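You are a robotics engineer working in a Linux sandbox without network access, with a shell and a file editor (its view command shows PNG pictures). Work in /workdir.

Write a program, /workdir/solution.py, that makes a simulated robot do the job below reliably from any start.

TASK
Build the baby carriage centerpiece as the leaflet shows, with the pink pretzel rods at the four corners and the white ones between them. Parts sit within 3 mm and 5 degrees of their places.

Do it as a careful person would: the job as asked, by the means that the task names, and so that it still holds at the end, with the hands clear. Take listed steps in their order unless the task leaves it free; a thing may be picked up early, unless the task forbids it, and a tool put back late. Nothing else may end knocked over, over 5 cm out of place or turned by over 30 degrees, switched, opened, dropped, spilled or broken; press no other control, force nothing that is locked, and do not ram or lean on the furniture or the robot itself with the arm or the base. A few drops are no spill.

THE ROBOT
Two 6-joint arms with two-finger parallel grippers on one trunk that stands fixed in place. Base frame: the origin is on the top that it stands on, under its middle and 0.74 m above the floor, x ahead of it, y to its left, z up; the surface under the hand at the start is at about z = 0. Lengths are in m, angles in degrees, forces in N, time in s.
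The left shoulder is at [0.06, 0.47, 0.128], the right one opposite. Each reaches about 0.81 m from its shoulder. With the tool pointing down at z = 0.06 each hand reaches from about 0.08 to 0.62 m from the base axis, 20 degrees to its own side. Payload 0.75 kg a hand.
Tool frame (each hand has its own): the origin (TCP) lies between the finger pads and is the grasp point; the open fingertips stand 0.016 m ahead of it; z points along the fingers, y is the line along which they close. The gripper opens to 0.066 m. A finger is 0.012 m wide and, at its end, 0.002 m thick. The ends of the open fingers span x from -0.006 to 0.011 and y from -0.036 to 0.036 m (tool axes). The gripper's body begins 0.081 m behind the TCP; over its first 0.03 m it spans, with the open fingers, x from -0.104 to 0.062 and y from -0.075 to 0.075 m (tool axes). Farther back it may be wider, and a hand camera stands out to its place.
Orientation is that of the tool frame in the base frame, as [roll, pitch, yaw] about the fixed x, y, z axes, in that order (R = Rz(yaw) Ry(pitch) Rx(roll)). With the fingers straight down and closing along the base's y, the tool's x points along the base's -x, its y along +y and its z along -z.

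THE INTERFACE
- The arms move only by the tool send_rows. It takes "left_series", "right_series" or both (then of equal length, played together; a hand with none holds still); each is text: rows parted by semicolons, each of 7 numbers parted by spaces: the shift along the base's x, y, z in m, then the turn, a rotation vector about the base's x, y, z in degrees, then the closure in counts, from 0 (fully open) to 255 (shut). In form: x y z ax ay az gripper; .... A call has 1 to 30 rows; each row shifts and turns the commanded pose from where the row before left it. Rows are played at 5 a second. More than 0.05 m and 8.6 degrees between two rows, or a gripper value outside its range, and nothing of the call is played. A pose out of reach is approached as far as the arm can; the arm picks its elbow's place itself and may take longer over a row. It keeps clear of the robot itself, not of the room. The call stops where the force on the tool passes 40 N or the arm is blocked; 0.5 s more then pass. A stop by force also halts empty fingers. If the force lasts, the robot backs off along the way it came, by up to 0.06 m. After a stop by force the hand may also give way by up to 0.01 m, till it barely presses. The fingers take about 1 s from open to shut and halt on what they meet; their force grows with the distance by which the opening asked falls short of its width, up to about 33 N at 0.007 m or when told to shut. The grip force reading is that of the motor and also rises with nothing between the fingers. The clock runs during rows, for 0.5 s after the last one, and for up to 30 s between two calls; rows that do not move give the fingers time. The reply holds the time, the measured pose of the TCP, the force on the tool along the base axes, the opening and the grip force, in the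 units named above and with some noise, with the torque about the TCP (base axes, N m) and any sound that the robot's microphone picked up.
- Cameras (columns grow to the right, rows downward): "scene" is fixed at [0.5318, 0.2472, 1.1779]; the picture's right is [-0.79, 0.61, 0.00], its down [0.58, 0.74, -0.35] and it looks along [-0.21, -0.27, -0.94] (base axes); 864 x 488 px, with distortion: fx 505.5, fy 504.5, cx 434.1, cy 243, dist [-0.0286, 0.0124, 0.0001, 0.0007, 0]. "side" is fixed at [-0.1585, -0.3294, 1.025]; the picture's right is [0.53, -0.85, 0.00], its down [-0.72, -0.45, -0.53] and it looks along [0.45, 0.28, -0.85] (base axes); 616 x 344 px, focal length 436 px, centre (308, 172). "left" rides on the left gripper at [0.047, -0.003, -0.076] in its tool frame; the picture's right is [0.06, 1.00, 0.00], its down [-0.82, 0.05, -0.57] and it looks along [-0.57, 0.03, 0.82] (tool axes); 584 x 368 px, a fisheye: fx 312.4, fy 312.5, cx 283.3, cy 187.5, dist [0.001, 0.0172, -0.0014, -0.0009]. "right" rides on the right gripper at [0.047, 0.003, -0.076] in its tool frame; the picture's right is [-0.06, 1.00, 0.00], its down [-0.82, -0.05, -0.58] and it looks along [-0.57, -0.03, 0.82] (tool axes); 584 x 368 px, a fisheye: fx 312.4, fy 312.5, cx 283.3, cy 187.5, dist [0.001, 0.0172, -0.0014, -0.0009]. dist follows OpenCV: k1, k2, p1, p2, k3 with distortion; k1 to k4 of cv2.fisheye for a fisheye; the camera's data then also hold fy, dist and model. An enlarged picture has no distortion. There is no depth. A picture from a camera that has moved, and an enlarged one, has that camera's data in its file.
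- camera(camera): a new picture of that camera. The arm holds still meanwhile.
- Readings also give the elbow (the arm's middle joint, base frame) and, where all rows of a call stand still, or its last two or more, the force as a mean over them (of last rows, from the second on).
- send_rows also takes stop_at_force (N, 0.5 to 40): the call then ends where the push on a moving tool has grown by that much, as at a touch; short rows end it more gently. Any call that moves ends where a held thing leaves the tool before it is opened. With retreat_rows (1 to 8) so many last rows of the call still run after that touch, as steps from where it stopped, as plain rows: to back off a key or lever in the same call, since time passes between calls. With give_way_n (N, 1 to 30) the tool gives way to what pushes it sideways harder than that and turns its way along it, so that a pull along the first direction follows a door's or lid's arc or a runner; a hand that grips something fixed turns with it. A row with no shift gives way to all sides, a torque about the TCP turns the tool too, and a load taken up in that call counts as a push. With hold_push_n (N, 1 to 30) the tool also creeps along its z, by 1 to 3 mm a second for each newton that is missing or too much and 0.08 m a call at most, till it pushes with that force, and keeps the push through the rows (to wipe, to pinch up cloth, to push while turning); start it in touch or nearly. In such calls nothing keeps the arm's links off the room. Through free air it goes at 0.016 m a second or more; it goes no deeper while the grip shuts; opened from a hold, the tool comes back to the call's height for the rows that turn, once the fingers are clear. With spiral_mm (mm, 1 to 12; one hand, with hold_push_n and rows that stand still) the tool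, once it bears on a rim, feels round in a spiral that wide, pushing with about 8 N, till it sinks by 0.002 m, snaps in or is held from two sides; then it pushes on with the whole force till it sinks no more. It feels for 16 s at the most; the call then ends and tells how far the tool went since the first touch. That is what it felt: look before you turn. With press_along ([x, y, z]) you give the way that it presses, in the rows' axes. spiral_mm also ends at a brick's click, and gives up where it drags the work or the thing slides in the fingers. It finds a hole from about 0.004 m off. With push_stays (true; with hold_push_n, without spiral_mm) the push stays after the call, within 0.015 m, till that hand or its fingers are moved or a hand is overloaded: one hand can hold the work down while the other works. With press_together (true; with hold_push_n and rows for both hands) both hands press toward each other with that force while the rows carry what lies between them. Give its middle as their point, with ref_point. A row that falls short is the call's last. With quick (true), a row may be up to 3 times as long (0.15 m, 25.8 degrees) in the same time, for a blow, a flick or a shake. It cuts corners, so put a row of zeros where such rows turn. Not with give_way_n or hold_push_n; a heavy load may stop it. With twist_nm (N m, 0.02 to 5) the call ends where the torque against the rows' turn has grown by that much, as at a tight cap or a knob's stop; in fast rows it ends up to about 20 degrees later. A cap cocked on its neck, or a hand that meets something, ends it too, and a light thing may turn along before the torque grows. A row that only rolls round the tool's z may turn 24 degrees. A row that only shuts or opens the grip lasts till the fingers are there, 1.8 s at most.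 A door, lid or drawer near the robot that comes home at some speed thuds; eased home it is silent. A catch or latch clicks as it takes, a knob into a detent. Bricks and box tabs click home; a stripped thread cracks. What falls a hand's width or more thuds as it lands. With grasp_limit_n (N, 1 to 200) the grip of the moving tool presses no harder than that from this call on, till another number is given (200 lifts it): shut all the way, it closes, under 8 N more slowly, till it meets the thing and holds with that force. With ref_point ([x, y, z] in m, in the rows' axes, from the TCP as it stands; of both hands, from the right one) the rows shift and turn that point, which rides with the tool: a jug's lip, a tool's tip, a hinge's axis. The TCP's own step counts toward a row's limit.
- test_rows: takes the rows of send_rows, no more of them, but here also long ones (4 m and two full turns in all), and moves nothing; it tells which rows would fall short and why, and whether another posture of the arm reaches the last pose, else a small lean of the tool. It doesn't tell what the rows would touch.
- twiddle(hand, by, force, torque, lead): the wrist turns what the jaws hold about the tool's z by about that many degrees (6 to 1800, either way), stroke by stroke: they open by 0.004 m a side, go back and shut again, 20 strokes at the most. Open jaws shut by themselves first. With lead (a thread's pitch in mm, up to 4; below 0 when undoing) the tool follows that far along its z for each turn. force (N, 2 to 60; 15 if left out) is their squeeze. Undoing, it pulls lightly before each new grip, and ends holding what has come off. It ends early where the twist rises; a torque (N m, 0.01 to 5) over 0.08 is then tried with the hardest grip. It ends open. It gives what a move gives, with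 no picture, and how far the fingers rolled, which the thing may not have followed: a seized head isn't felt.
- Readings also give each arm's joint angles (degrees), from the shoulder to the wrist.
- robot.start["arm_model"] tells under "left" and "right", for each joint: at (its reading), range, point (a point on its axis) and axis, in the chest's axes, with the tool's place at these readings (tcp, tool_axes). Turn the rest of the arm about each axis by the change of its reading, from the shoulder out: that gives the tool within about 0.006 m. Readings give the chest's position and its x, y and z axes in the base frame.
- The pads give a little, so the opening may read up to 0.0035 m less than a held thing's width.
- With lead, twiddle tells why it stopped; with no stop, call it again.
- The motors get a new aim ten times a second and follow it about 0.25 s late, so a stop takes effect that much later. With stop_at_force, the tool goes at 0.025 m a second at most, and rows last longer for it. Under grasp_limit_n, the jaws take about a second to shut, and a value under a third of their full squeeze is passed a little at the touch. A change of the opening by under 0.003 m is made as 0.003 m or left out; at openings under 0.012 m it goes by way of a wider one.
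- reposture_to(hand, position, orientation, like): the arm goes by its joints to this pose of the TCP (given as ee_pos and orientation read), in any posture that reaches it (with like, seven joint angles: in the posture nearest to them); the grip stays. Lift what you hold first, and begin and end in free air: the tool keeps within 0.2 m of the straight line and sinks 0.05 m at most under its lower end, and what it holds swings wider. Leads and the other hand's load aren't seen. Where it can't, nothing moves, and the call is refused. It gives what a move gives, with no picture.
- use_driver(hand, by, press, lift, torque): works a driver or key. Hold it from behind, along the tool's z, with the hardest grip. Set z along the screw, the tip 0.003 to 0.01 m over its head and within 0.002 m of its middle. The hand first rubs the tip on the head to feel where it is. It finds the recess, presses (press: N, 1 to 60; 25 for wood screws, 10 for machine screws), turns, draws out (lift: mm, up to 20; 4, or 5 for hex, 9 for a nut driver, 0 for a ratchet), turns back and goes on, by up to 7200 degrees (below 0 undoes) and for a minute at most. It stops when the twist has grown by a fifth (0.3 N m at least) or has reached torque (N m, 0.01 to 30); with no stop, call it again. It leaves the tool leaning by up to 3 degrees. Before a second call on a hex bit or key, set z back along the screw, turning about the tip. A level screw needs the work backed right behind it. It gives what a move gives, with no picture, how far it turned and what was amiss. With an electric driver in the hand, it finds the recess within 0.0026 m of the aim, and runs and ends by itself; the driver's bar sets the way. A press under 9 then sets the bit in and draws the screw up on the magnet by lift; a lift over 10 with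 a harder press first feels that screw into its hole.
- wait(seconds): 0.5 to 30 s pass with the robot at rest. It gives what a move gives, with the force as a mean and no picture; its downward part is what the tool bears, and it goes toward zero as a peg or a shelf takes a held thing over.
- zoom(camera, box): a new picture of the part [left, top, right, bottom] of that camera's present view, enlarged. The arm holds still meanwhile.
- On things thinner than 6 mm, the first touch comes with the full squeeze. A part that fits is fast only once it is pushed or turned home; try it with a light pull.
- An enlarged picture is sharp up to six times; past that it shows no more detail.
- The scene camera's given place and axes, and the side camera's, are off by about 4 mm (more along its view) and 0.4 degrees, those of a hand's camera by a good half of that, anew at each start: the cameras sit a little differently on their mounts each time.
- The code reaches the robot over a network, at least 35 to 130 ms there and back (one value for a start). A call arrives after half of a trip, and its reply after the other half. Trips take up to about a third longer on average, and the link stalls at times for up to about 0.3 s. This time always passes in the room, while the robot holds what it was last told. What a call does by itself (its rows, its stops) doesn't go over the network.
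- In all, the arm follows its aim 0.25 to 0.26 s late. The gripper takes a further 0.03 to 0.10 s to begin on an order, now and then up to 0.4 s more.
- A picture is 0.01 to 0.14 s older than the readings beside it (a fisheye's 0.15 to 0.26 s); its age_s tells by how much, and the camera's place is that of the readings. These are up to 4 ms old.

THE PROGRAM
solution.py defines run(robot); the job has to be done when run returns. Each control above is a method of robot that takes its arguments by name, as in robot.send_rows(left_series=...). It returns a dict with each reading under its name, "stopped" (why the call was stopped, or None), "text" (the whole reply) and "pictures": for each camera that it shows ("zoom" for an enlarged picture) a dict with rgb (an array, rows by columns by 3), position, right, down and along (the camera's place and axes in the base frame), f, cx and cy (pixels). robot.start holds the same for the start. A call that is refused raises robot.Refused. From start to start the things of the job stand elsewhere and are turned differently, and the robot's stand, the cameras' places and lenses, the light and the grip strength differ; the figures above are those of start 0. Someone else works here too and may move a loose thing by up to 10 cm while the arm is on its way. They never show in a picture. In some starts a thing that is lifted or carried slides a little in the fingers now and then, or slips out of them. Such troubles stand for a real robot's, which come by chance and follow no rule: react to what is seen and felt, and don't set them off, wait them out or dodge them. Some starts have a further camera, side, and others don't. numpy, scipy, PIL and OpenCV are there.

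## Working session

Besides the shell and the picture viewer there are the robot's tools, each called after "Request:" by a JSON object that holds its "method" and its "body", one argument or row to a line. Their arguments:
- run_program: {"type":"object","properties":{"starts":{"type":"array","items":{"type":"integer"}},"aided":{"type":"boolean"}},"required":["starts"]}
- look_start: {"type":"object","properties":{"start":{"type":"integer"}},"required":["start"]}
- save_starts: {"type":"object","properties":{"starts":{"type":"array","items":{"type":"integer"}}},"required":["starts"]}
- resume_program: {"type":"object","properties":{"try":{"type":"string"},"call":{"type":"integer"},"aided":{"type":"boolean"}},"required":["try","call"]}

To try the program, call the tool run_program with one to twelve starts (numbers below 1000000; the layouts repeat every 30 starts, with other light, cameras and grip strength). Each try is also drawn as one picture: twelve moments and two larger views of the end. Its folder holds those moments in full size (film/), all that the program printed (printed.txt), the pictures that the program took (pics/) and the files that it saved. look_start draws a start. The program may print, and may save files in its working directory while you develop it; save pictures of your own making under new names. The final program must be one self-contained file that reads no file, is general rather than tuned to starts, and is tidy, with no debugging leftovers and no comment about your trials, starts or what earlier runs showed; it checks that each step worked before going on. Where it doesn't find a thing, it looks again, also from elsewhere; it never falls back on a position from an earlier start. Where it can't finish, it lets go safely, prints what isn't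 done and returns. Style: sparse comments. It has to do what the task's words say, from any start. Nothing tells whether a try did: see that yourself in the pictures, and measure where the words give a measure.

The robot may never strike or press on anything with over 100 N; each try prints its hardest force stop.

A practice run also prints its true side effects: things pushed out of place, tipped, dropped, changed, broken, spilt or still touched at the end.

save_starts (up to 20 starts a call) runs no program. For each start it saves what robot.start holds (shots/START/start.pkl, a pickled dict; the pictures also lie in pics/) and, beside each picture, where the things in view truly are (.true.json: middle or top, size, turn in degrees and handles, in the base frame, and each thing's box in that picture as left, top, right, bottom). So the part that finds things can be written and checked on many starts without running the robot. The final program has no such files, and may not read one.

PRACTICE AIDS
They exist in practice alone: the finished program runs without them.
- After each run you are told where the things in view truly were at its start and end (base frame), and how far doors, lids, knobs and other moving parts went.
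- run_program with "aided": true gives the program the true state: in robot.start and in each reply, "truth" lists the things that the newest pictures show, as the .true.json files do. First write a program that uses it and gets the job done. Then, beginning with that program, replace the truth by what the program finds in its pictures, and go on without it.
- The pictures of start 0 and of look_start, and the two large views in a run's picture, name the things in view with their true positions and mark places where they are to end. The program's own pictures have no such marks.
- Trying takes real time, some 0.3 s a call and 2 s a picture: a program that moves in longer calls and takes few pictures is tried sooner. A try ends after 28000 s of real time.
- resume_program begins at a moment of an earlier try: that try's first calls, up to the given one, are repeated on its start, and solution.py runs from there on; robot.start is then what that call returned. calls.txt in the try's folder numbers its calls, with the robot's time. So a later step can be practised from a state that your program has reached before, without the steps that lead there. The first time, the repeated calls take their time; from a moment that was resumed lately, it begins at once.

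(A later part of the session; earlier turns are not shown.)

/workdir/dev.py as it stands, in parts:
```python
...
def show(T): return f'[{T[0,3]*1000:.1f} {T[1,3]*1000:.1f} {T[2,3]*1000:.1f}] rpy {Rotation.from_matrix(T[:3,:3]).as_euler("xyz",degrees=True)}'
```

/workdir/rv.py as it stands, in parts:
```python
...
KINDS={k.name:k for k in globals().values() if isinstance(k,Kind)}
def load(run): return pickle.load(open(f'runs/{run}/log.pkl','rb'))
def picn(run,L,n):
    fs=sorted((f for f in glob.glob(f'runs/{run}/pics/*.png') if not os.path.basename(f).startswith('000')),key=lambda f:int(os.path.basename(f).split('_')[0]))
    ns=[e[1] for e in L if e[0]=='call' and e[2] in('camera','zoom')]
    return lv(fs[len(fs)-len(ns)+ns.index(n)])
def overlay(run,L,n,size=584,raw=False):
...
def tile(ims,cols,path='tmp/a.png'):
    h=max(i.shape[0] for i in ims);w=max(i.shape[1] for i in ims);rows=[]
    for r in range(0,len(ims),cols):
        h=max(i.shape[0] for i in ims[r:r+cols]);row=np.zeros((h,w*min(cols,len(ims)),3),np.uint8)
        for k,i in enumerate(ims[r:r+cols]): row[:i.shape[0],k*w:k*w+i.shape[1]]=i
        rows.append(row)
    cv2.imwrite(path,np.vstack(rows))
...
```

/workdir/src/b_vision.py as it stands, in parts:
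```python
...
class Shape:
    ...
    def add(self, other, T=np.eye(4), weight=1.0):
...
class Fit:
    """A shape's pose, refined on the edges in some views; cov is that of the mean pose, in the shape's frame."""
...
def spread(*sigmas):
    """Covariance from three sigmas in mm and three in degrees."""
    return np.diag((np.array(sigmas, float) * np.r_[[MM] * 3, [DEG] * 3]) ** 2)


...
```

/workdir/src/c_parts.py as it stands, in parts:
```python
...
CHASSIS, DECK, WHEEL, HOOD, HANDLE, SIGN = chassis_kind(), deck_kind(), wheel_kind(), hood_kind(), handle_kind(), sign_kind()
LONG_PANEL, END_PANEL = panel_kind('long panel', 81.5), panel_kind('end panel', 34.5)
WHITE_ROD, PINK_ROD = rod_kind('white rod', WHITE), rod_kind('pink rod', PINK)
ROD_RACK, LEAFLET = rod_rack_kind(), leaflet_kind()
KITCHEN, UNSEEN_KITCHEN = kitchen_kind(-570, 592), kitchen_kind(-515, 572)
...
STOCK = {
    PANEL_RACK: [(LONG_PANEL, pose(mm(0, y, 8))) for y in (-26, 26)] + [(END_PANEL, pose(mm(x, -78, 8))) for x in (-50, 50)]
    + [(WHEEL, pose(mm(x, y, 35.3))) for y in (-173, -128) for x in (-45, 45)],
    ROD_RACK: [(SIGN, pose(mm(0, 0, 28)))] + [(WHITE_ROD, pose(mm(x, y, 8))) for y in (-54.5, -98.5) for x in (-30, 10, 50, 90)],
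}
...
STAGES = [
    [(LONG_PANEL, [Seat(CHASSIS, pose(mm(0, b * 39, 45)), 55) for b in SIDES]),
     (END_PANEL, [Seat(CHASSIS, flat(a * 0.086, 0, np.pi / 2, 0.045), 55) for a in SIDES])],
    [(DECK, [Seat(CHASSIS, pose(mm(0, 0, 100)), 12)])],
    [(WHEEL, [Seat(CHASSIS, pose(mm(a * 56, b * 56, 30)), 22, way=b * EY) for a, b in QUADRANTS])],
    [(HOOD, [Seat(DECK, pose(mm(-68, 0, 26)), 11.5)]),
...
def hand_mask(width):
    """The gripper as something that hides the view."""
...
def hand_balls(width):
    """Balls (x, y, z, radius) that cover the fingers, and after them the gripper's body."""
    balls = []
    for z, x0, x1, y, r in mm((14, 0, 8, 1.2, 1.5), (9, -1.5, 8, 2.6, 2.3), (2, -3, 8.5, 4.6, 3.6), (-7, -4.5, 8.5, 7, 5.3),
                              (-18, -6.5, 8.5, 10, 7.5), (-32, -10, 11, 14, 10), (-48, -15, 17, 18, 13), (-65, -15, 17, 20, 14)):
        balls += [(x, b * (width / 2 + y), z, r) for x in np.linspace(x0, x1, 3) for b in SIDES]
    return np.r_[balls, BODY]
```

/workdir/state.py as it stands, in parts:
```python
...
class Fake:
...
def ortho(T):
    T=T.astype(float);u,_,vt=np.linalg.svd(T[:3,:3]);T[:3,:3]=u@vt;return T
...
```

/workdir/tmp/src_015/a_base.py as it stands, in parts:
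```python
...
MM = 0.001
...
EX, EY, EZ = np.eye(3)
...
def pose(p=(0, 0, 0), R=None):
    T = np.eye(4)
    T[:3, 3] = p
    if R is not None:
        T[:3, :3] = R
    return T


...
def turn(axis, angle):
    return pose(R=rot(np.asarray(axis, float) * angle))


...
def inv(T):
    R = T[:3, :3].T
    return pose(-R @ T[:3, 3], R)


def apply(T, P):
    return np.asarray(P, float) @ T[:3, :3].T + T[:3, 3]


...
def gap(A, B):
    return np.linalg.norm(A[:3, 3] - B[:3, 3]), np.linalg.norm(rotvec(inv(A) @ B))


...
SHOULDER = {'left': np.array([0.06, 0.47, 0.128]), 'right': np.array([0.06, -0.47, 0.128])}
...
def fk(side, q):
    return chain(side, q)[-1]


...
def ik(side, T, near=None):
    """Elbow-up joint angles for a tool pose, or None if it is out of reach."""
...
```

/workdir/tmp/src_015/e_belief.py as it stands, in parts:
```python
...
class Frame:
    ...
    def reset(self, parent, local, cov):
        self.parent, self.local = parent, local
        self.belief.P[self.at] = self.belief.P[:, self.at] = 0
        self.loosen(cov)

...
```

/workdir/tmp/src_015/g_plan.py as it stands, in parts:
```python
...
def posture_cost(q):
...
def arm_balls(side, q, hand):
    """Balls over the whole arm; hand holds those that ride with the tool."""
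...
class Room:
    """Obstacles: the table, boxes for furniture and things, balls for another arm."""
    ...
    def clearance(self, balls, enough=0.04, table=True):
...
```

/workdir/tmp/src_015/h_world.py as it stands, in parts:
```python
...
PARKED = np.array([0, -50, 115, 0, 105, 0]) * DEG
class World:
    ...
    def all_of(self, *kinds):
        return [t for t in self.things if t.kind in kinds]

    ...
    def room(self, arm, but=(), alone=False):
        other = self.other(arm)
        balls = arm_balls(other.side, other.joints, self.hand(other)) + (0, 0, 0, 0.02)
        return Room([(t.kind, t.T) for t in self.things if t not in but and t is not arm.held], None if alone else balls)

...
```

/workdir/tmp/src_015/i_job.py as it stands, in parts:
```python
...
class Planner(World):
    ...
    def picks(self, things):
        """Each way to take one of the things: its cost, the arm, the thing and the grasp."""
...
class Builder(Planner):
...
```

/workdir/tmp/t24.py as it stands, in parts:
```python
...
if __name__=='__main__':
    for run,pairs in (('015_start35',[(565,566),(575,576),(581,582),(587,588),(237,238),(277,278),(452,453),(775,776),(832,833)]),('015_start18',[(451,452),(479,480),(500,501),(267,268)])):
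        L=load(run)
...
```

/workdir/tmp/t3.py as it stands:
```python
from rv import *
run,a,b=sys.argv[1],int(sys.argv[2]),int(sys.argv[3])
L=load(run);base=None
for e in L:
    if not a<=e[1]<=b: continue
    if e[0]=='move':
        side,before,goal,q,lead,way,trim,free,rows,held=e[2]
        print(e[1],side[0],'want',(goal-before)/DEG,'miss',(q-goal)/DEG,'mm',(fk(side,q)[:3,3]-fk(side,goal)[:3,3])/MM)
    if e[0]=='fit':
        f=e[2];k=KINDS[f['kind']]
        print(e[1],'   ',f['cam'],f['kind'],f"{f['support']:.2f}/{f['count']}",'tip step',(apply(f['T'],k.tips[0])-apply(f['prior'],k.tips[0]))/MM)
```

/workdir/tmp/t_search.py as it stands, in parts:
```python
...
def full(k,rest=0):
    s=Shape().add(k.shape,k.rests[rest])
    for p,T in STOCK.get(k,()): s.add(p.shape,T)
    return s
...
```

```bash
cd /workdir && cat > tmp/t25.py <<'E'
from rv import *
from state import ortho
run='015_start35';L=load(run)
f=[e[2] for e in L if e[0]=='fit' and e[1]==1480 and e[2]['kind']=='white rod'][-1];idx=f['idx']
di=[k for k,_ in f['things']].index('deck');lean=inv(ortho(f['things'][di][1]))@f['T'];print(idx,lean[:3,3]/MM,lean[:3,2])
up=pose(np.r_[np.round(lean[:2,3]/.002)*.002,.006])
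seen=set()
for e in L:
    if e[0]!='fit' or e[1] in seen or e[1]<1000 or e[1]>1480 or e[2]['kind']!='deck' or e[2]['cam'] in('scene','side'): continue
    g=e[2];D=g['T'];seen.add(e[1])
    if np.linalg.norm((inv(D)@g['things'][idx][1])[:3,3]-lean[:3,3])>.005: continue
    v=picn(run,L,e[1]);v.T=g['camT']
    oth=[(KINDS[nm].shape,ortho(T)) for j,(nm,T) in enumerate(g['things']) if j!=idx]+[(hand_mask(a[2]),fk(s,a[0]+a[1])) for s,a in g['arms'].items()]
    a,b=(Fit(WHITE_ROD.shape,D@T,[v],spread(.5,.5,.5,1,1,1),oth,1*MM) for T in(up,lean))
    if min(a.count,b.count)>25: print(e[1],g['cam'][0],f'{a.support:.2f} {b.support:.2f}','LEAN' if b.support>a.support else '',end=' | ')
E
./py tmp/t25.py | fold -w 200; awk '$1>1000 && $1<1480' runs/015_start35/trace.txt | grep "plan" | cut -c1-100
```

```text
15 [ 20.96 -33.59   6.14] [-0.1  -0.07  0.99]
1149 l 0.69 0.30  | 1150 r 0.64 0.14  | 1153 r 0.69 0.15  | 1154 l 0.69 0.15  | 1174 l 0.72 0.20  | 1177 l 0.70 0.21  | 1179 l 0.69 0.17  | 1182 l 0.69 0.17  | 1186 l 0.74 0.27  | 1207 l 0.67 0.21  | 
1211 l 0.69 0.19  | 1214 l 0.70 0.17  | 1217 l 0.64 0.21  | 1221 l 0.71 0.23  | 1242 l 0.68 0.18  | 1245 l 0.70 0.19  | 1247 l 0.71 0.20  | 1250 l 0.72 0.18  | 1251 r 0.74 0.15  | 1254 l 0.73 0.22  | 
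1273 l 0.70 0.23  | 1277 l 0.72 0.23  | 1280 l 0.71 0.23  | 1282 l 0.71 0.21  | 1285 l 0.71 0.23  | 1289 l 0.74 0.21  | 1310 l 0.68 0.20  | 1316 l 0.68 0.21  | 1317 r 0.67 0.23  | 1321 l 0.70 0.18  | 
1322 r 0.73 0.36  | 1324 l 0.21 0.71 LEAN | 1325 r 0.25 0.75 LEAN | 1328 l 0.26 0.71 LEAN | 1329 r 0.35 0.62 LEAN | 1366 l 0.29 0.69 LEAN | 1388 l 0.38 0.69 LEAN | 1393 l 0.37 0.62 LEAN | 1395 l 0.34 
0.65 LEAN | 1399 l 0.31 0.67 LEAN | 1404 l 0.35 0.71 LEAN | 1406 l 0.37 0.66 LEAN | 1408 r 0.36 0.59 LEAN | 1420 l 0.29 0.66 LEAN | 1425 l 0.32 0.71 LEAN | 1430 l 0.35 0.69 LEAN | 1432 l 0.32 0.68 LEA
N | 1434 r 0.14 0.68 LEAN | 1447 l 0.34 0.69 LEAN | 1451 l 0.32 0.73 LEAN | 1456 l 0.34 0.71 LEAN | 1472 l 0.12 0.68 LEAN | 1473 r 0.26 0.67 LEAN | 1474 l 0.16 0.72 LEAN | 1475 r 0.21 0.72 LEAN | 1476
 r 0.21 0.70 LEAN | 1477 l 0.09 0.70 LEAN | 1479 r 0.17 0.69 LEAN | 1480 l 0.10 0.66 LEAN | 1040 1452s plan white rod right 0.07 [-18.   0.   6.] tilt 15.0
1116 1550s plan white rod right 0.2 [ 20. -34.   6.] tilt 30.0
1154 1612s plan white rod right 0.2 [20. 34.  6.] tilt 30.0
1187 1668s plan white rod right 0.29 [58.  0.  6.] tilt 30.0
1222 1725s plan pink rod right 0.01 [-18. -34.   6.] tilt 15.0
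1255 1784s plan pink rod right 0.21 [-18.  34.   6.] tilt 30.0
1290 1839s plan pink rod right 1.27 [ 58. -34.   6.] tilt 45.0
1329 1907s plan pink rod right 1.33 [58. 34.  6.] tilt 45.0
1367 1972s plan sign right 0.39 [20.  0. 26.] tilt 45.0
```

```bash
cd /workdir && awk '$1>=1290 && $1<=1330' runs/015_start35/trace.txt | cut -c1-130; ./py tmp/t3.py 015_start35 1318 1324 | grep want; ./py rv.py 015_start35 1317 1321 1322 1324 1325 1328 s=480 c=3 raw=1
```

```text
1290 1839s rethink pink rod 1 0.58 0.62 [-0.08  0.22 -1.98 -1.03  0.08  0.04]
1290 1839s inspect pink rod True [ 0.3  -0.    0.53 -0.19  0.32 -0.18] 0.88 0.37 doubt 0.14
1290 1839s plan pink rod right 1.27 [ 58. -34.   6.] tilt 45.0
1295 1852s close in pink rod 0.7 [ -0.58  -1.96 -44.06   0.18   0.43   0.06]
1297 1854s close in pink rod 0.69 [  0.54  -0.5  -21.2   -0.25   0.2    0.12]
1301 1861s gripped pink rod 13.3 [ 0.63 -0.16 -0.27 -0.21  0.06  0.03]
1302 1864s lifted 13.3
1302 1864s vantage left [-0.08  0.24  0.19] hidden 0.0 score -0.26
1307 1882s rethink pink rod 2 0.6 0.63 [ 0.36 -0.4  -0.04 -0.22 -0.02 -0.02]
1307 1882s watch [0.73 0.74] [0.75 0.54] [32.69  4.82] 0.33 [-0.87  1.55 -0.75]
1313 1888s rethink pink rod 3 0.56 0.57 [ 0.99  0.07  0.03  0.04 -0.43  0.08]
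1313 1888s watch [0.8  0.   0.   0.89] [0.63 0.55 0.52 0.65] [27.85  0.74] 0.25 [0.13 0.18 0.15]
1319 1894s rethink pink rod 3 0.6 0.62 [ 0.63  0.22 -0.04  0.06 -0.49 -0.  ]
1319 1894s watch [0.78 0.   0.   0.85] [0.7  0.54 0.   0.64] [22.69  0.96] 0.29 [ 0.07 -0.14  0.12]
1322 1899s watch [0.78 0.98] [0.68 0.59] [13.8   1.77] 0.25 [ 0.41 -0.49  0.12]
1322 1899s peck 0 -6.2
1325 1902s rethink pink rod 2 0.62 0.64 [ 0.31  0.11  0.01  0.05  0.13 -0.05]
1325 1902s watch [0.7  0.86] [0.62 0.53] [0.49 0.74] 0.28 [ 0.16  0.34 -0.25]
1329 1907s inspect pink rod True [-0.2  -0.36  0.47  0.18 -0.14 -0.1 ] 0.82 0.23 doubt 0.18
1329 1907s plan pink rod right 1.33 [58. 34.  6.] tilt 45.0
1320 r want [ 0.13  0.18  1.36 -0.62 -1.31  0.83] miss [ 0.05  0.08  0.01  0.01 -0.12 -0.06] mm [-0.35  0.65 -0.55]
1323 r want [ 0.13  0.61  1.87 -1.02 -1.77  1.1 ] miss [-0.03 -0.02 -0.16 -0.06 -0.36  0.02] mm [0.7  1.28 2.2 ]
```

View /workdir/tmp/a.png

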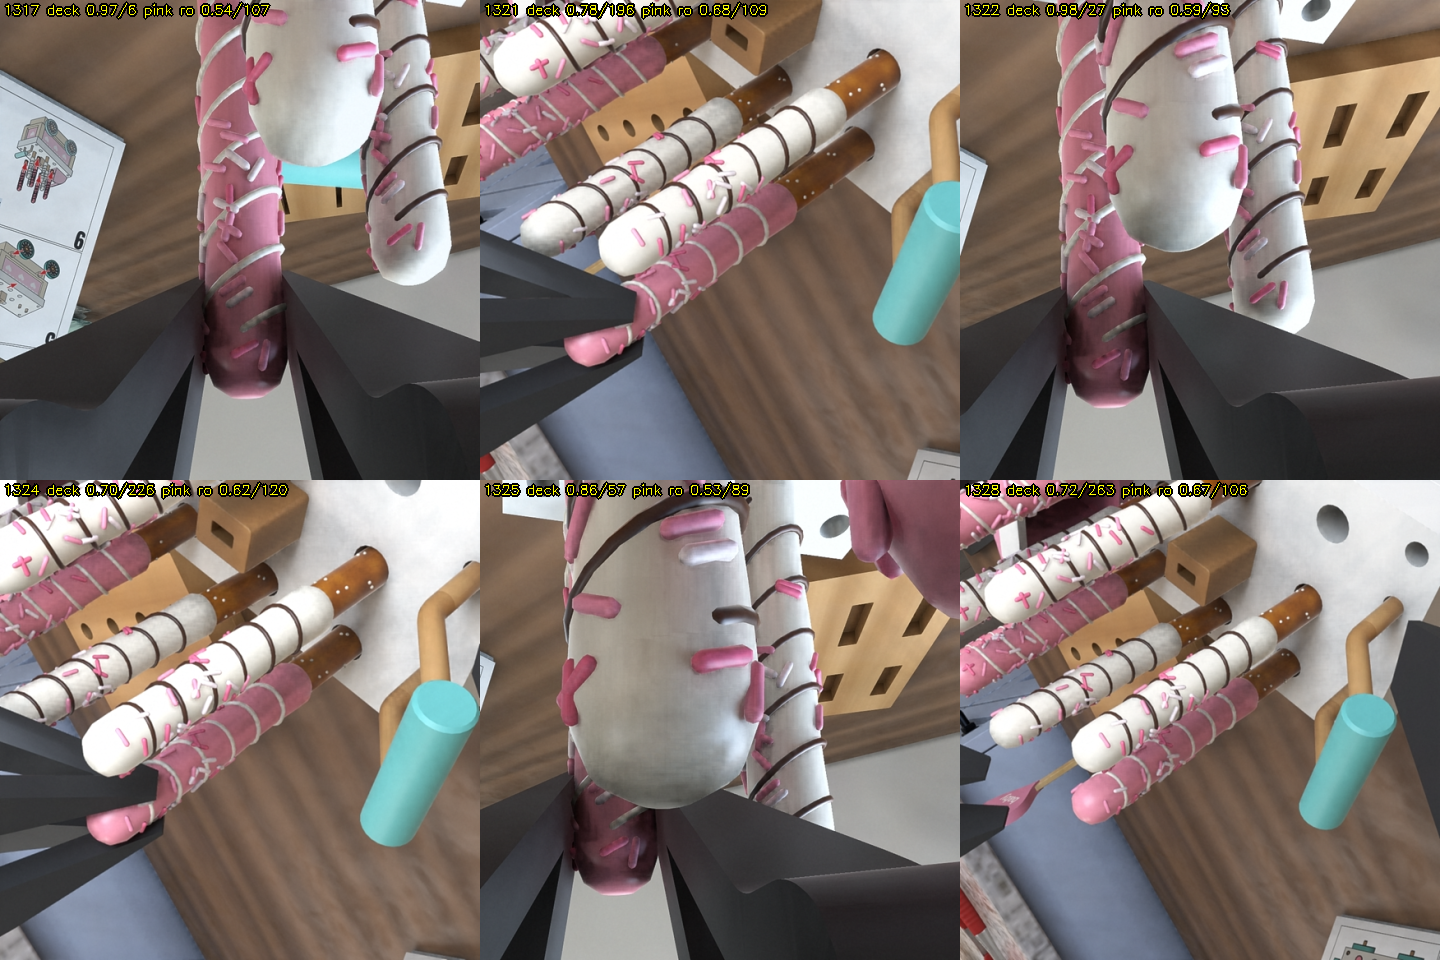

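```bash
cd /workdir && cat tmp/fake.py; cat sub.py; ls shots | tr '\n' ' '
```

```text
"""kinematic dry run of the whole job"""
from dev import *
import dev, time
from t_search import truth
class Fake:
    class Refused(Exception): pass
    def __init__(s,n): s.start=pickle.load(open(f'shots/{n}/start.pkl','rb'))
def follow(s,path,free=True): s.q=np.array(path[-1])-s.offset; s.width=s.width if s.closure==255 else OPEN*(1-s.closure/255)
Arm.follow=follow; Arm.resync=lambda s:setattr(s,'astray',False)
def op(s,w): s.set_opening(w); s.width=min(w,OPEN)
Arm.open=op
def world(n):
    Builder.build.__globals__['trace']=lambda *a:0
    w=Builder(Fake(n));tr=truth(n)
    for k,T in tr.items():
        if k is HANDLE: T=T@pose(-apply(k.rests[0],k.middle)*(1,1,0))@k.rests[0]
        if k is HANDLE and n==13: T=flat(.211,-.434,97*DEG,.019)@turn(EY,93*DEG)@pose(-HANDLE.middle)
        t=w.add(k,None,T,ON_TABLE);t.rest=k.rests[0]
        for p,S in STOCK.get(k,()): w.add(p,t,S,ON_TABLE)
    v=w.lenses['scene'];v.name='scene';w.survey_kitchen(v)
    for t in np.random.default_rng(n).permutation(w.all_of(WHITE_ROD))[:4]: t.kind=PINK_ROD
    for a in w.arms.values(): a.q=PARKED.copy()
    return w
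def dry(n,verbose=False):
    w=world(n);t0=time.time();o=[]
    if len(w.things)<24: print(n,'incomplete',[t.kind.name for t in w.things if not t.parent]);return
    def tr(what,*a):
        if what=='shove': o.append(f'<{a[2][0]} {a[3][:4]} {a[0][0]:.2f},{a[0][1]:.2f},{a[1]:.0f}>')
        if what=='plan': o.append(f'{a[0][0]}{a[1][0]}{a[2]:.1f}')
        if what=='detour': o.append(f'[detour {a[0][:4]} {a[1]:.1f} {a[2]:.1f}]')
        if what=='TROUBLE':
            o.append('!'+a[0][-34:])
            if sum(x[0]=='!' for x in o)>2: raise KeyboardInterrupt
        if verbose and what in('vantage',): o.append(f'(h{a[3]:.1f})')
    Builder.build.__globals__['trace']=tr
    ci=w.close_in
    def close_in(arm,thing,grasp):
        def shut(l): arm.width=grasp.width;arm.closure=255;return arm.width
        arm.shut=shut;ci(arm,thing,grasp)
    w.close_in=close_in;w.picture=lambda *a:None;w.see=lambda *a,**k:1.0;w.doubt=lambda *a:0;w.in_sight=lambda *a:np.zeros((9,3))
    w.survey,w.calibrate_mount=lambda:0,lambda a:0
    try: w.build(); o.append('parked' if w.park_both() else 'NOPARK')
    except (Failed,KeyboardInterrupt) as e: o.append('FAILED')
    print(n,f'{time.time()-t0:.0f}s',*o,flush=True);return w
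if __name__=='__main__':
    for n in map(int,sys.argv[1:]): dry(n)
def sub(f,a,b):
    f='/workdir/src/'+f+'.py' if '/' not in f else f
    s=open(f).read();assert s.count(a)==1,(f,a[:60],s.count(a));open(f,'w').write(s.replace(a,b))
def cut(f,a,b,new):
    """replace from the start of a up to the start of b (None = end of file)"""
    f='/workdir/src/'+f+'.py' if '/' not in f else f
    s=open(f).read();assert s.count(a)==1,(f,a[:60],s.count(a));i=s.index(a);j=len(s) if b is None else s.index(b,i+1)
    open(f,'w').write(s[:i]+new+s[j:])
0 1 10 11 12 13 14 15 16 17 18 19 2 3 4 5 6 7 8 9 
```

```bash
cd /workdir && cat > restore.py <<'E'
"""restore(run,n): a Builder whose things are as believed at call n of a logged run"""
from state import *
def restore(run,n,L=None):
    L=L or load(run);f=[e[2] for e in L if e[0]=='fit' and e[1]<=n][-1]
    last=[e[2] for e in L if e[0]=='locate' and e[1]<=n]
    w=Builder(Fake(0));w.things=[]
    for nm,T in f['things']:
        if nm=='kitchen': w.kitchen=w.add(KITCHEN,None,ortho(T),spread(0,4,0,0,0,0));continue
        t=w.add(KINDS[nm],None,ortho(T),spread(.3,.3,.3,.2,.2,.2))
        t.rest=min(t.kind.rests,key=lambda R:np.linalg.norm(R[2,:3]-t.T[2,:3]))
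    for stage in STAGES:
        for kind,seats in stage:
            for s in seats:
                base=w.all_of(s.base)[0]
                for t in w.all_of(kind):
                    if not t.parent and np.linalg.norm(apply(t.T,kind.middle)-apply(base.T@s.T,kind.middle))<.012:
                        loc=inv(base.T)@t.T;t.reset(base,loc,spread(.3,.3,.3,.2,.2,.2));t.seat,t.home=s,True
                        t.placed=min((s.T@S for S in kind.turns+[turn(EZ,np.pi)]*(kind is DECK)),key=lambda P:gap(P,loc)[1])
    for rack,parts in STOCK.items():
        r=w.all_of(rack)[0]
        for t in w.things:
            if not t.parent and t is not r and any(np.linalg.norm((r.T@T)[:3,3]-t.T[:3,3])<.008 for _,T in parts): t.reset(r,inv(r.T)@t.T,spread(.3,.3,.3,.2,.2,.2))
    for a in w.arms.values(): a.q=PARKED.copy()
    w.chance,w.unchecked,w.shoves=np.random.default_rng(0),[],0
    return w
def plot(w,extra=(),path='tmp/a.png',s=900):
    im=np.full((int(.8*s),int(1.3*s),3),255,np.uint8);P=lambda p:(int((.65-p[1])*s),int((.7-p[0])*s))
    for k,T,col in [(t.kind,t.T,(0,0,0)) for t in w.things]+[(k,T,(0,0,255)) for k,T in extra]:
        for b in k.boxes:
            c=apply(T,np.array([(x,y,z) for x in b[0] for y in b[1] for z in b[2]]));h=cv2.convexHull(np.array([P(p) for p in c]))
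            cv2.polylines(im,[h],True,col,1)
    for sh in SHOULDER.values(): cv2.circle(im,P(sh),8,(255,0,0),2)
    return im
E
cat > tmp/t26.py <<'E'
from restore import *
ims=[]
w=restore('015_start13',481);h=w.all_of(HANDLE)[0];print(show(h.T),h.rest[2])
p=w.picks([h]);print('handle picks',[(round(c,1),a.side) for c,a,_,g in p][:6]);ims.append(plot(w))
arm=w.arms['right'];room=w.room(arm,[h],alone=True);o=[]
for g in HANDLE.grasps+HANDLE.spare:
    T=h.T@g.T;q=ik('right',T)
    if q is not None: o.append((room.clearance(arm_balls('right',q,hand_balls(g.opening))),posture_cost(q),g.cost,g.width,T[2,2]))
for x in sorted(o,reverse=True)[:8]: print(np.round(x,4))
w=restore('015_start32',2000);r=[t for t in w.all_of(PINK_ROD) if not t.parent];print([show(t.T) for t in r]);ims.append(plot(w))
r=r[0];print([(round(c,1),a.side) for c,a,_,g in w.picks([r])][:6]);room=w.room(arm,[r],alone=True)
for g in r.kind.spare:
    T=r.T@g.T;q=ik('right',T);print(T[:3,2],None if q is None else (room.clearance(arm_balls('right',q,hand_balls(g.opening))),posture_cost(q)))
tile([cv2.resize(i,None,fx=.7,fy=.7,interpolation=cv2.INTER_AREA) for i in ims],2)
E
rm -f tmp/a.png; ./py tmp/t26.py; tail -32 runs/015_start32/trace.txt | uniq | cut -c1-150
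```

```text
[201.0 -396.3 32.7] rpy [177.21  86.66  94.1 ] [-1.    0.   -0.03  0.03]
handle picks []
[-0.    0.    3.57  0.01 -0.8 ]
[-0.    0.01  4.28  0.01 -0.9 ]
[-0.    0.    3.24  0.01 -0.87]
[-0.    0.02  3.11  0.01 -0.95]
[-0.     inf  4.9   0.01 -0.53]
[-0.    0.01  3.57  0.01 -0.96]
[-0.    0.    4.14  0.01 -0.5 ]
[-0.    0.01  3.11  0.01 -0.89]
['[431.4 -63.6 8.4] rpy [  -0.23   89.27 -141.32]']
[]
[-0.01 -0.01 -1.  ] (np.float64(-0.006423444005765975), np.float64(0.9207948143175059))
[-0.01 -0.01 -1.  ] (np.float64(-0.00437966602883811), np.float64(0.0))
[ 0.19  0.15 -0.97] (np.float64(-0.009494335441232144), np.float64(0.5021160713108185))
[ 0.19  0.15 -0.97] (np.float64(-0.007498102053897535), np.float64(0.0))
[ 0.36  0.29 -0.89] (np.float64(-0.011890540750402013), np.float64(0.6577204723660264))
[ 0.36  0.29 -0.89] (np.float64(-0.010050892172437643), np.float64(0.5310779869836315))
[ 0.49  0.4  -0.77] (np.float64(-0.0120863766549965), inf)
[ 0.49  0.4  -0.77] (np.float64(-0.012158983705341214), inf)
[0.51 0.41 0.76] (np.float64(-0.20263811059432885), inf)
[0.51 0.41 0.76] (np.float64(-0.19807023009504776), inf)
[0.37 0.3  0.88] (np.float64(-0.2280039129014258), inf)
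[0.37 0.3  0.88] (np.float64(-0.22463865536868516), inf)
[0.21 0.17 0.96] (np.float64(-0.2459468366174663), inf)
[0.21 0.17 0.96] (np.float64(-0.24404857994505735), inf)
[0.01 0.01 1.  ] (np.float64(-0.2531933865818684), inf)
[0.01 0.01 1.  ] (np.float64(-0.2531036569050042), inf)
893 1503s watch [0.85 0.83] [0.57 0.65] [14.68  0.5 ] 0.23 [ 0.11 -0.12 -0.19]
893 1503s peck 0 -5.32
896 1506s watch [0.78 0.78] [0.6  0.68] [1.24 1.52] 0.25 [ 0.32 -0.76  0.05]
899 1508s watch [0.79 0.82] [0.61 0.73] [1.27 1.77] 0.28 [ 0.62 -0.73  0.26]
903 1513s inspect pink rod True [-0.83  0.24  0.97  0.11  0.27 -0.11] 1.11 0.29 doubt 0.15
903 1513s plan pink rod right 0.87 [ 58. -34.   6.] tilt 30.0
910 1534s close in pink rod 0.6 [ -4.73  23.43 -40.62   7.16   1.47  -4.32]
912 1536s close in pink rod 0.63 [  0.35   0.68 -21.91  -0.2   -0.04  -0.08]
917 1545s gripped pink rod 13.3 [-0.59 -0.44 -0.52  0.17  0.13 -0.19]
918 1547s lifted 13.3
918 1547s vantage left [-0.11  0.18  0.15] hidden 0.0 score 0.74
925 1573s rethink pink rod 2 0.51 0.69 [-5.99  3.66  1.86  2.55  4.32  0.15]
925 1573s JUMPED
925 1573s watch [0.77 0.7 ] [] [43.16  2.96] 0.25 [ 1.65 -1.76  0.28]
929 1579s watch [0.75 0.88] [0.68 0.67] [28.98  1.03] 0.17 [-0.07  0.1  -0.07]
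933 1583s watch [0.77 0.93] [0.58 0.64] [23.12  1.11] 0.18 [-0.01  0.17 -0.12]
936 1586s watch [0.76 0.91] [0.67 0.62] [15.96  1.38] 0.2 [ 0.05 -0.67 -0.03]
936 1586s peck 0 -4.04
939 1589s watch [0.78 0.84] [0.67 0.56] [0.56 0.8 ] 0.22 [-0.62  0.81 -0.36]
943 1593s inspect pink rod True [ 0.54 -0.66  0.45 -0.16 -0.05  0.02] 0.82 0.17 doubt 0.16
943 1593s TROUBLE there is no way to fit the pink rod
```

View /workdir/tmp/a.png

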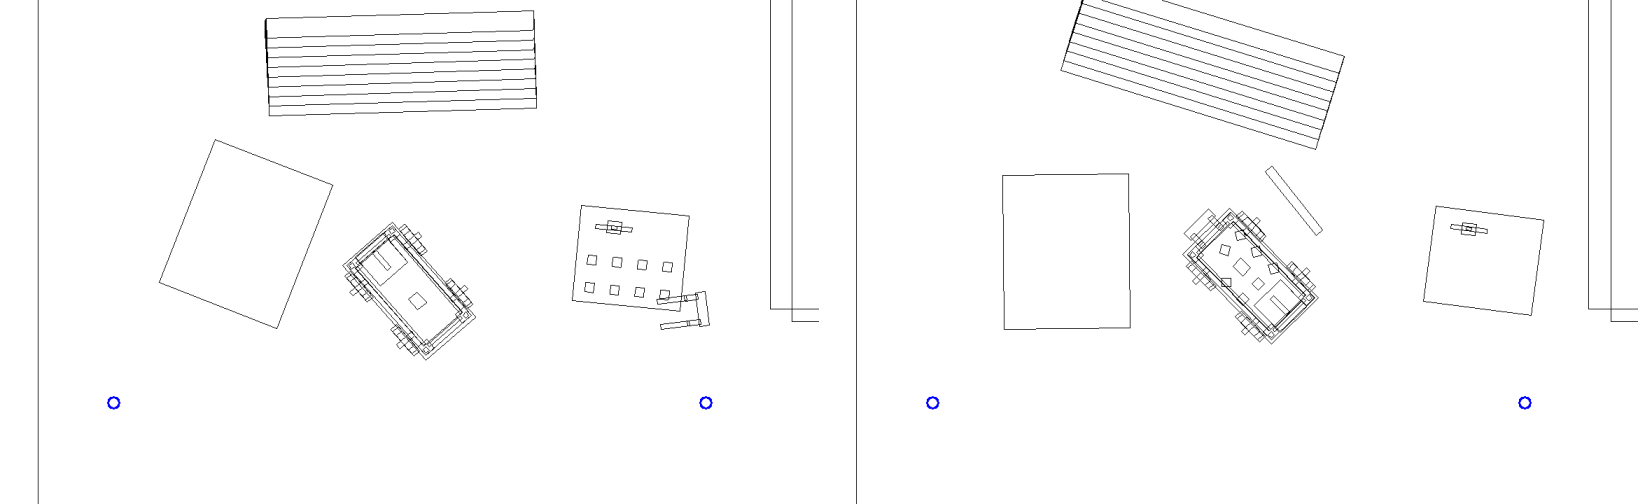

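```bash
cd /workdir && cat > tmp/t27.py <<'E'
from restore import *
run='015_start13';L=load(run)
ns=[(e[1],e[0]) for e in L if (e[0]=='fit' or e[0]=='locate') and e[2]['kind']=='handle'];print(sorted(set(ns)))
tile([overlay(run,L,n,700) for n in sorted({n for n,_ in ns})[-2:]],2)
w=restore(run,481,L);h=w.all_of(HANDLE)[0];arm=w.arms['right'];o=[]
for g in HANDLE.grasps+HANDLE.spare:
    T=h.T@g.T;q=ik('right',T)
    if posture_cost(q)<6:
        b=arm_balls('right',q,hand_balls(g.opening));d={t.kind.name+str(i):Room([(t.kind,t.T)]).clearance(b,table=False) for i,t in enumerate(w.things) if t is not h}
        d['table']=(b[:,2]-b[:,3]).min();k=sorted(d,key=d.get)[:2]
        o.append((round(d[k[0]]/MM,1),k,round(d[k[1]]/MM,1),round(posture_cost(q),1),round(g.cost,1),g.width,T[:3,3]/MM,T[:3,2]))
for x in sorted(o,key=lambda x:-x[0])[:14]: print(*x)
E
rm -f tmp/a.png; ./py tmp/t27.py; grep -A12 '"handle"' shots/13/pics/000_scene.true.json | tr -d ' \n' | cut -c1-300
```

```text
[(12, 'locate'), (25, 'fit'), (183, 'fit'), (220, 'fit'), (289, 'fit'), (413, 'fit'), (448, 'fit')]
-0.2 ['pink rod20', 'kitchen0'] 1.6 0.0 3.6 0.007 [ 187.52 -423.75   42.89] [-0.3   0.52 -0.8 ]
-0.9 ['rod rack11', 'pink rod20'] 1.4 0.0 4.3 0.007 [ 225.34 -431.15   42.14] [-0.05  0.43 -0.9 ]
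-1.2 ['pink rod20', 'kitchen0'] 1.9 0.0 3.2 0.007 [ 190.5  -451.52   33.86] [-0.31  0.39 -0.87]
-1.9 ['white rod16', 'pink rod20'] 0.4 0.0 3.1 0.007 [ 225.08 -429.07   43.25] [-0.04  0.31 -0.95]
-2.3 ['kitchen0', 'chassis1'] 2.8 0.0 3.6 0.007 [ 191.33 -455.01   32.57] [-0.26  0.15 -0.96]
-2.8 ['rod rack11', 'white rod16'] -0.8 0.0 4.1 0.007 [ 236.24 -446.74   30.33] [-0.79  0.35 -0.5 ]
-2.9 ['pink rod20', 'white rod16'] -0.4 0.0 4.2 0.007 [ 197.27 -454.52   27.96] [-0.74  0.15 -0.66]
-2.9 ['pink rod20', 'kitchen0'] -1.1 0.0 3.1 0.007 [ 227.32 -447.35   34.27] [-0.05  0.44 -0.89]
-3.2 ['pink rod20', 'kitchen0'] -1.4 0.0 3.2 0.007 [ 189.1  -440.09   40.53] [-0.3   0.28 -0.91]
-3.4 ['pink rod20', 'white rod16'] -3.4 0.0 3.2 0.007 [ 188.79 -433.43   42.67] [-0.3   0.28 -0.91]
-3.7 ['kitchen0', 'chassis1'] -3.7 0.0 4.1 0.007 [ 180.86 -410.21   37.81] [ 0.28 -0.64 -0.72]
-3.7 ['pink rod20', 'rod rack11'] 0.5 0.0 3.4 0.007 [ 223.91 -419.38   43.47] [-0.06  0.55 -0.84]
-3.8 ['pink rod20', 'rod rack11'] -2.7 0.0 3.6 0.007 [ 227.23 -418.96   43.01] [-0.3   0.52 -0.8 ]
-4.0 ['table', 'white rod18'] -3.2 0.0 4.9 0.007 [ 181.54 -408.77   34.96] [ 0.24 -0.81 -0.53]
```

View /workdir/tmp/a.png

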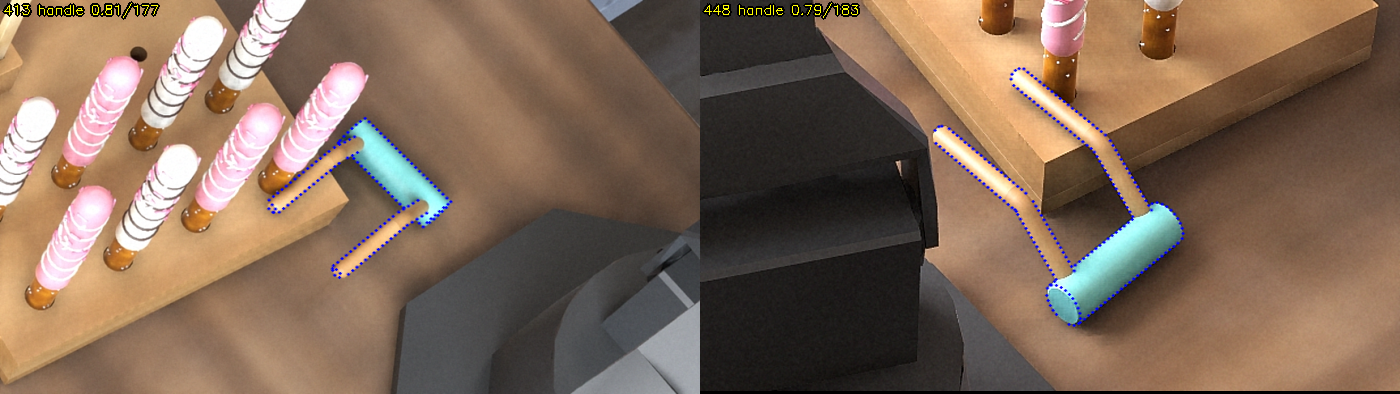

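```bash
cd /workdir; grep -h -E "redness|votes" runs/015*/trace.txt | cut -c1-140; grep -h -E "census|refind|moved by|JUMPED" -B0 runs/015*/trace.txt | cut -c1-110 | awk '{print $3,$4,$5,$6}' | sort | uniq -c | sort -rn | head -20
```

```text
13 13s redness right [0.21 0.51 0.12 0.06 0.5  0.17 0.48 0.41]
14 13s redness scene [0.12 0.46 0.13 0.12 0.38 0.12 0.46 0.46]
14 13s votes [-2.  2. -2. -2.  2. -2.  2.  2.]
20 12s redness right [0.16 0.47 0.08 0.06 0.46 0.09 0.39 0.39]
21 12s redness scene [0.12 0.42 0.12 0.12 0.18 0.1  0.37 0.4 ]
22 12s redness side [0.05 0.43 0.12 0.08 0.37 0.14 0.44 0.44]
22 12s votes [-2.  2. -2. -2.  2. -2.  2.  2.]
13 13s redness right [ nan  nan 0.06 0.02 0.43 0.13 0.4  0.31]
14 13s redness scene [0.03 0.32 0.02 0.02 0.12 0.03 0.18 0.16]
15 13s redness side [0.21 0.51 0.11 0.08 0.48 0.16 0.51 0.45]
16 13s redness right [ nan  nan 0.06 0.02 0.42 0.12 0.39 0.3 ]
19 37s redness left [-0.    0.34  0.01  0.01  0.2   0.    0.24  0.22]
19 37s votes [-2.  2. -4. -4.  4. -4.  4.  4.]
13 14s redness right [0.24 0.51 0.12 0.06 0.49 0.19 0.47 0.32]
14 14s redness scene [0.09 0.19 0.09 0.09  nan 0.07  nan  nan]
15 14s redness side [0.05 0.29 0.06 0.06 0.17 0.06 0.26 0.27]
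15 14s votes [-2.  2. -2. -2.  1. -2.  1.  1.]
14 11s redness right [0.22 0.55 0.2  0.2  0.57 0.19 0.54 0.36]
15 11s redness scene [0.12 0.37 0.16 0.16 0.39 0.14 0.41 0.24]
16 11s redness side [ nan 0.42 0.1  0.15  nan  nan 0.47 0.26]
17 11s redness right [0.23 0.53 0.2  0.22 0.57 0.2  0.53 0.36]
22 44s redness right [0.23 0.6  0.17 0.2  0.61 0.21 0.6  0.57]
23 44s votes [-1.  2. -2. -2.  1. -1.  2.  0.]
14 19s redness right [0.15 0.47 0.08 0.04 0.46 0.12 0.46 0.38]
15 19s redness scene [0.02 0.36 0.05 0.05 0.32 0.03 0.35 0.36]
15 19s votes [-2.  2. -2. -2.  2. -2.  2.  2.]
     23    
     17 JUMPED   
      1 refind scene pink rod
      1 refind scene hood 0.81
      1 refind scene handle 0.68
      1 refind scene chassis 0.8
      1 refind scene chassis 0.79
      1 refind scene chassis 0.78
      1 moved by [-0.09 0.21
      1 moved by [ 5.61
      1 moved by [ 160.99
      1 moved by [ 14.9
      1 moved by [ 0.13
      1 moved by [ 0.12
      1 census handle [0.0] 
```

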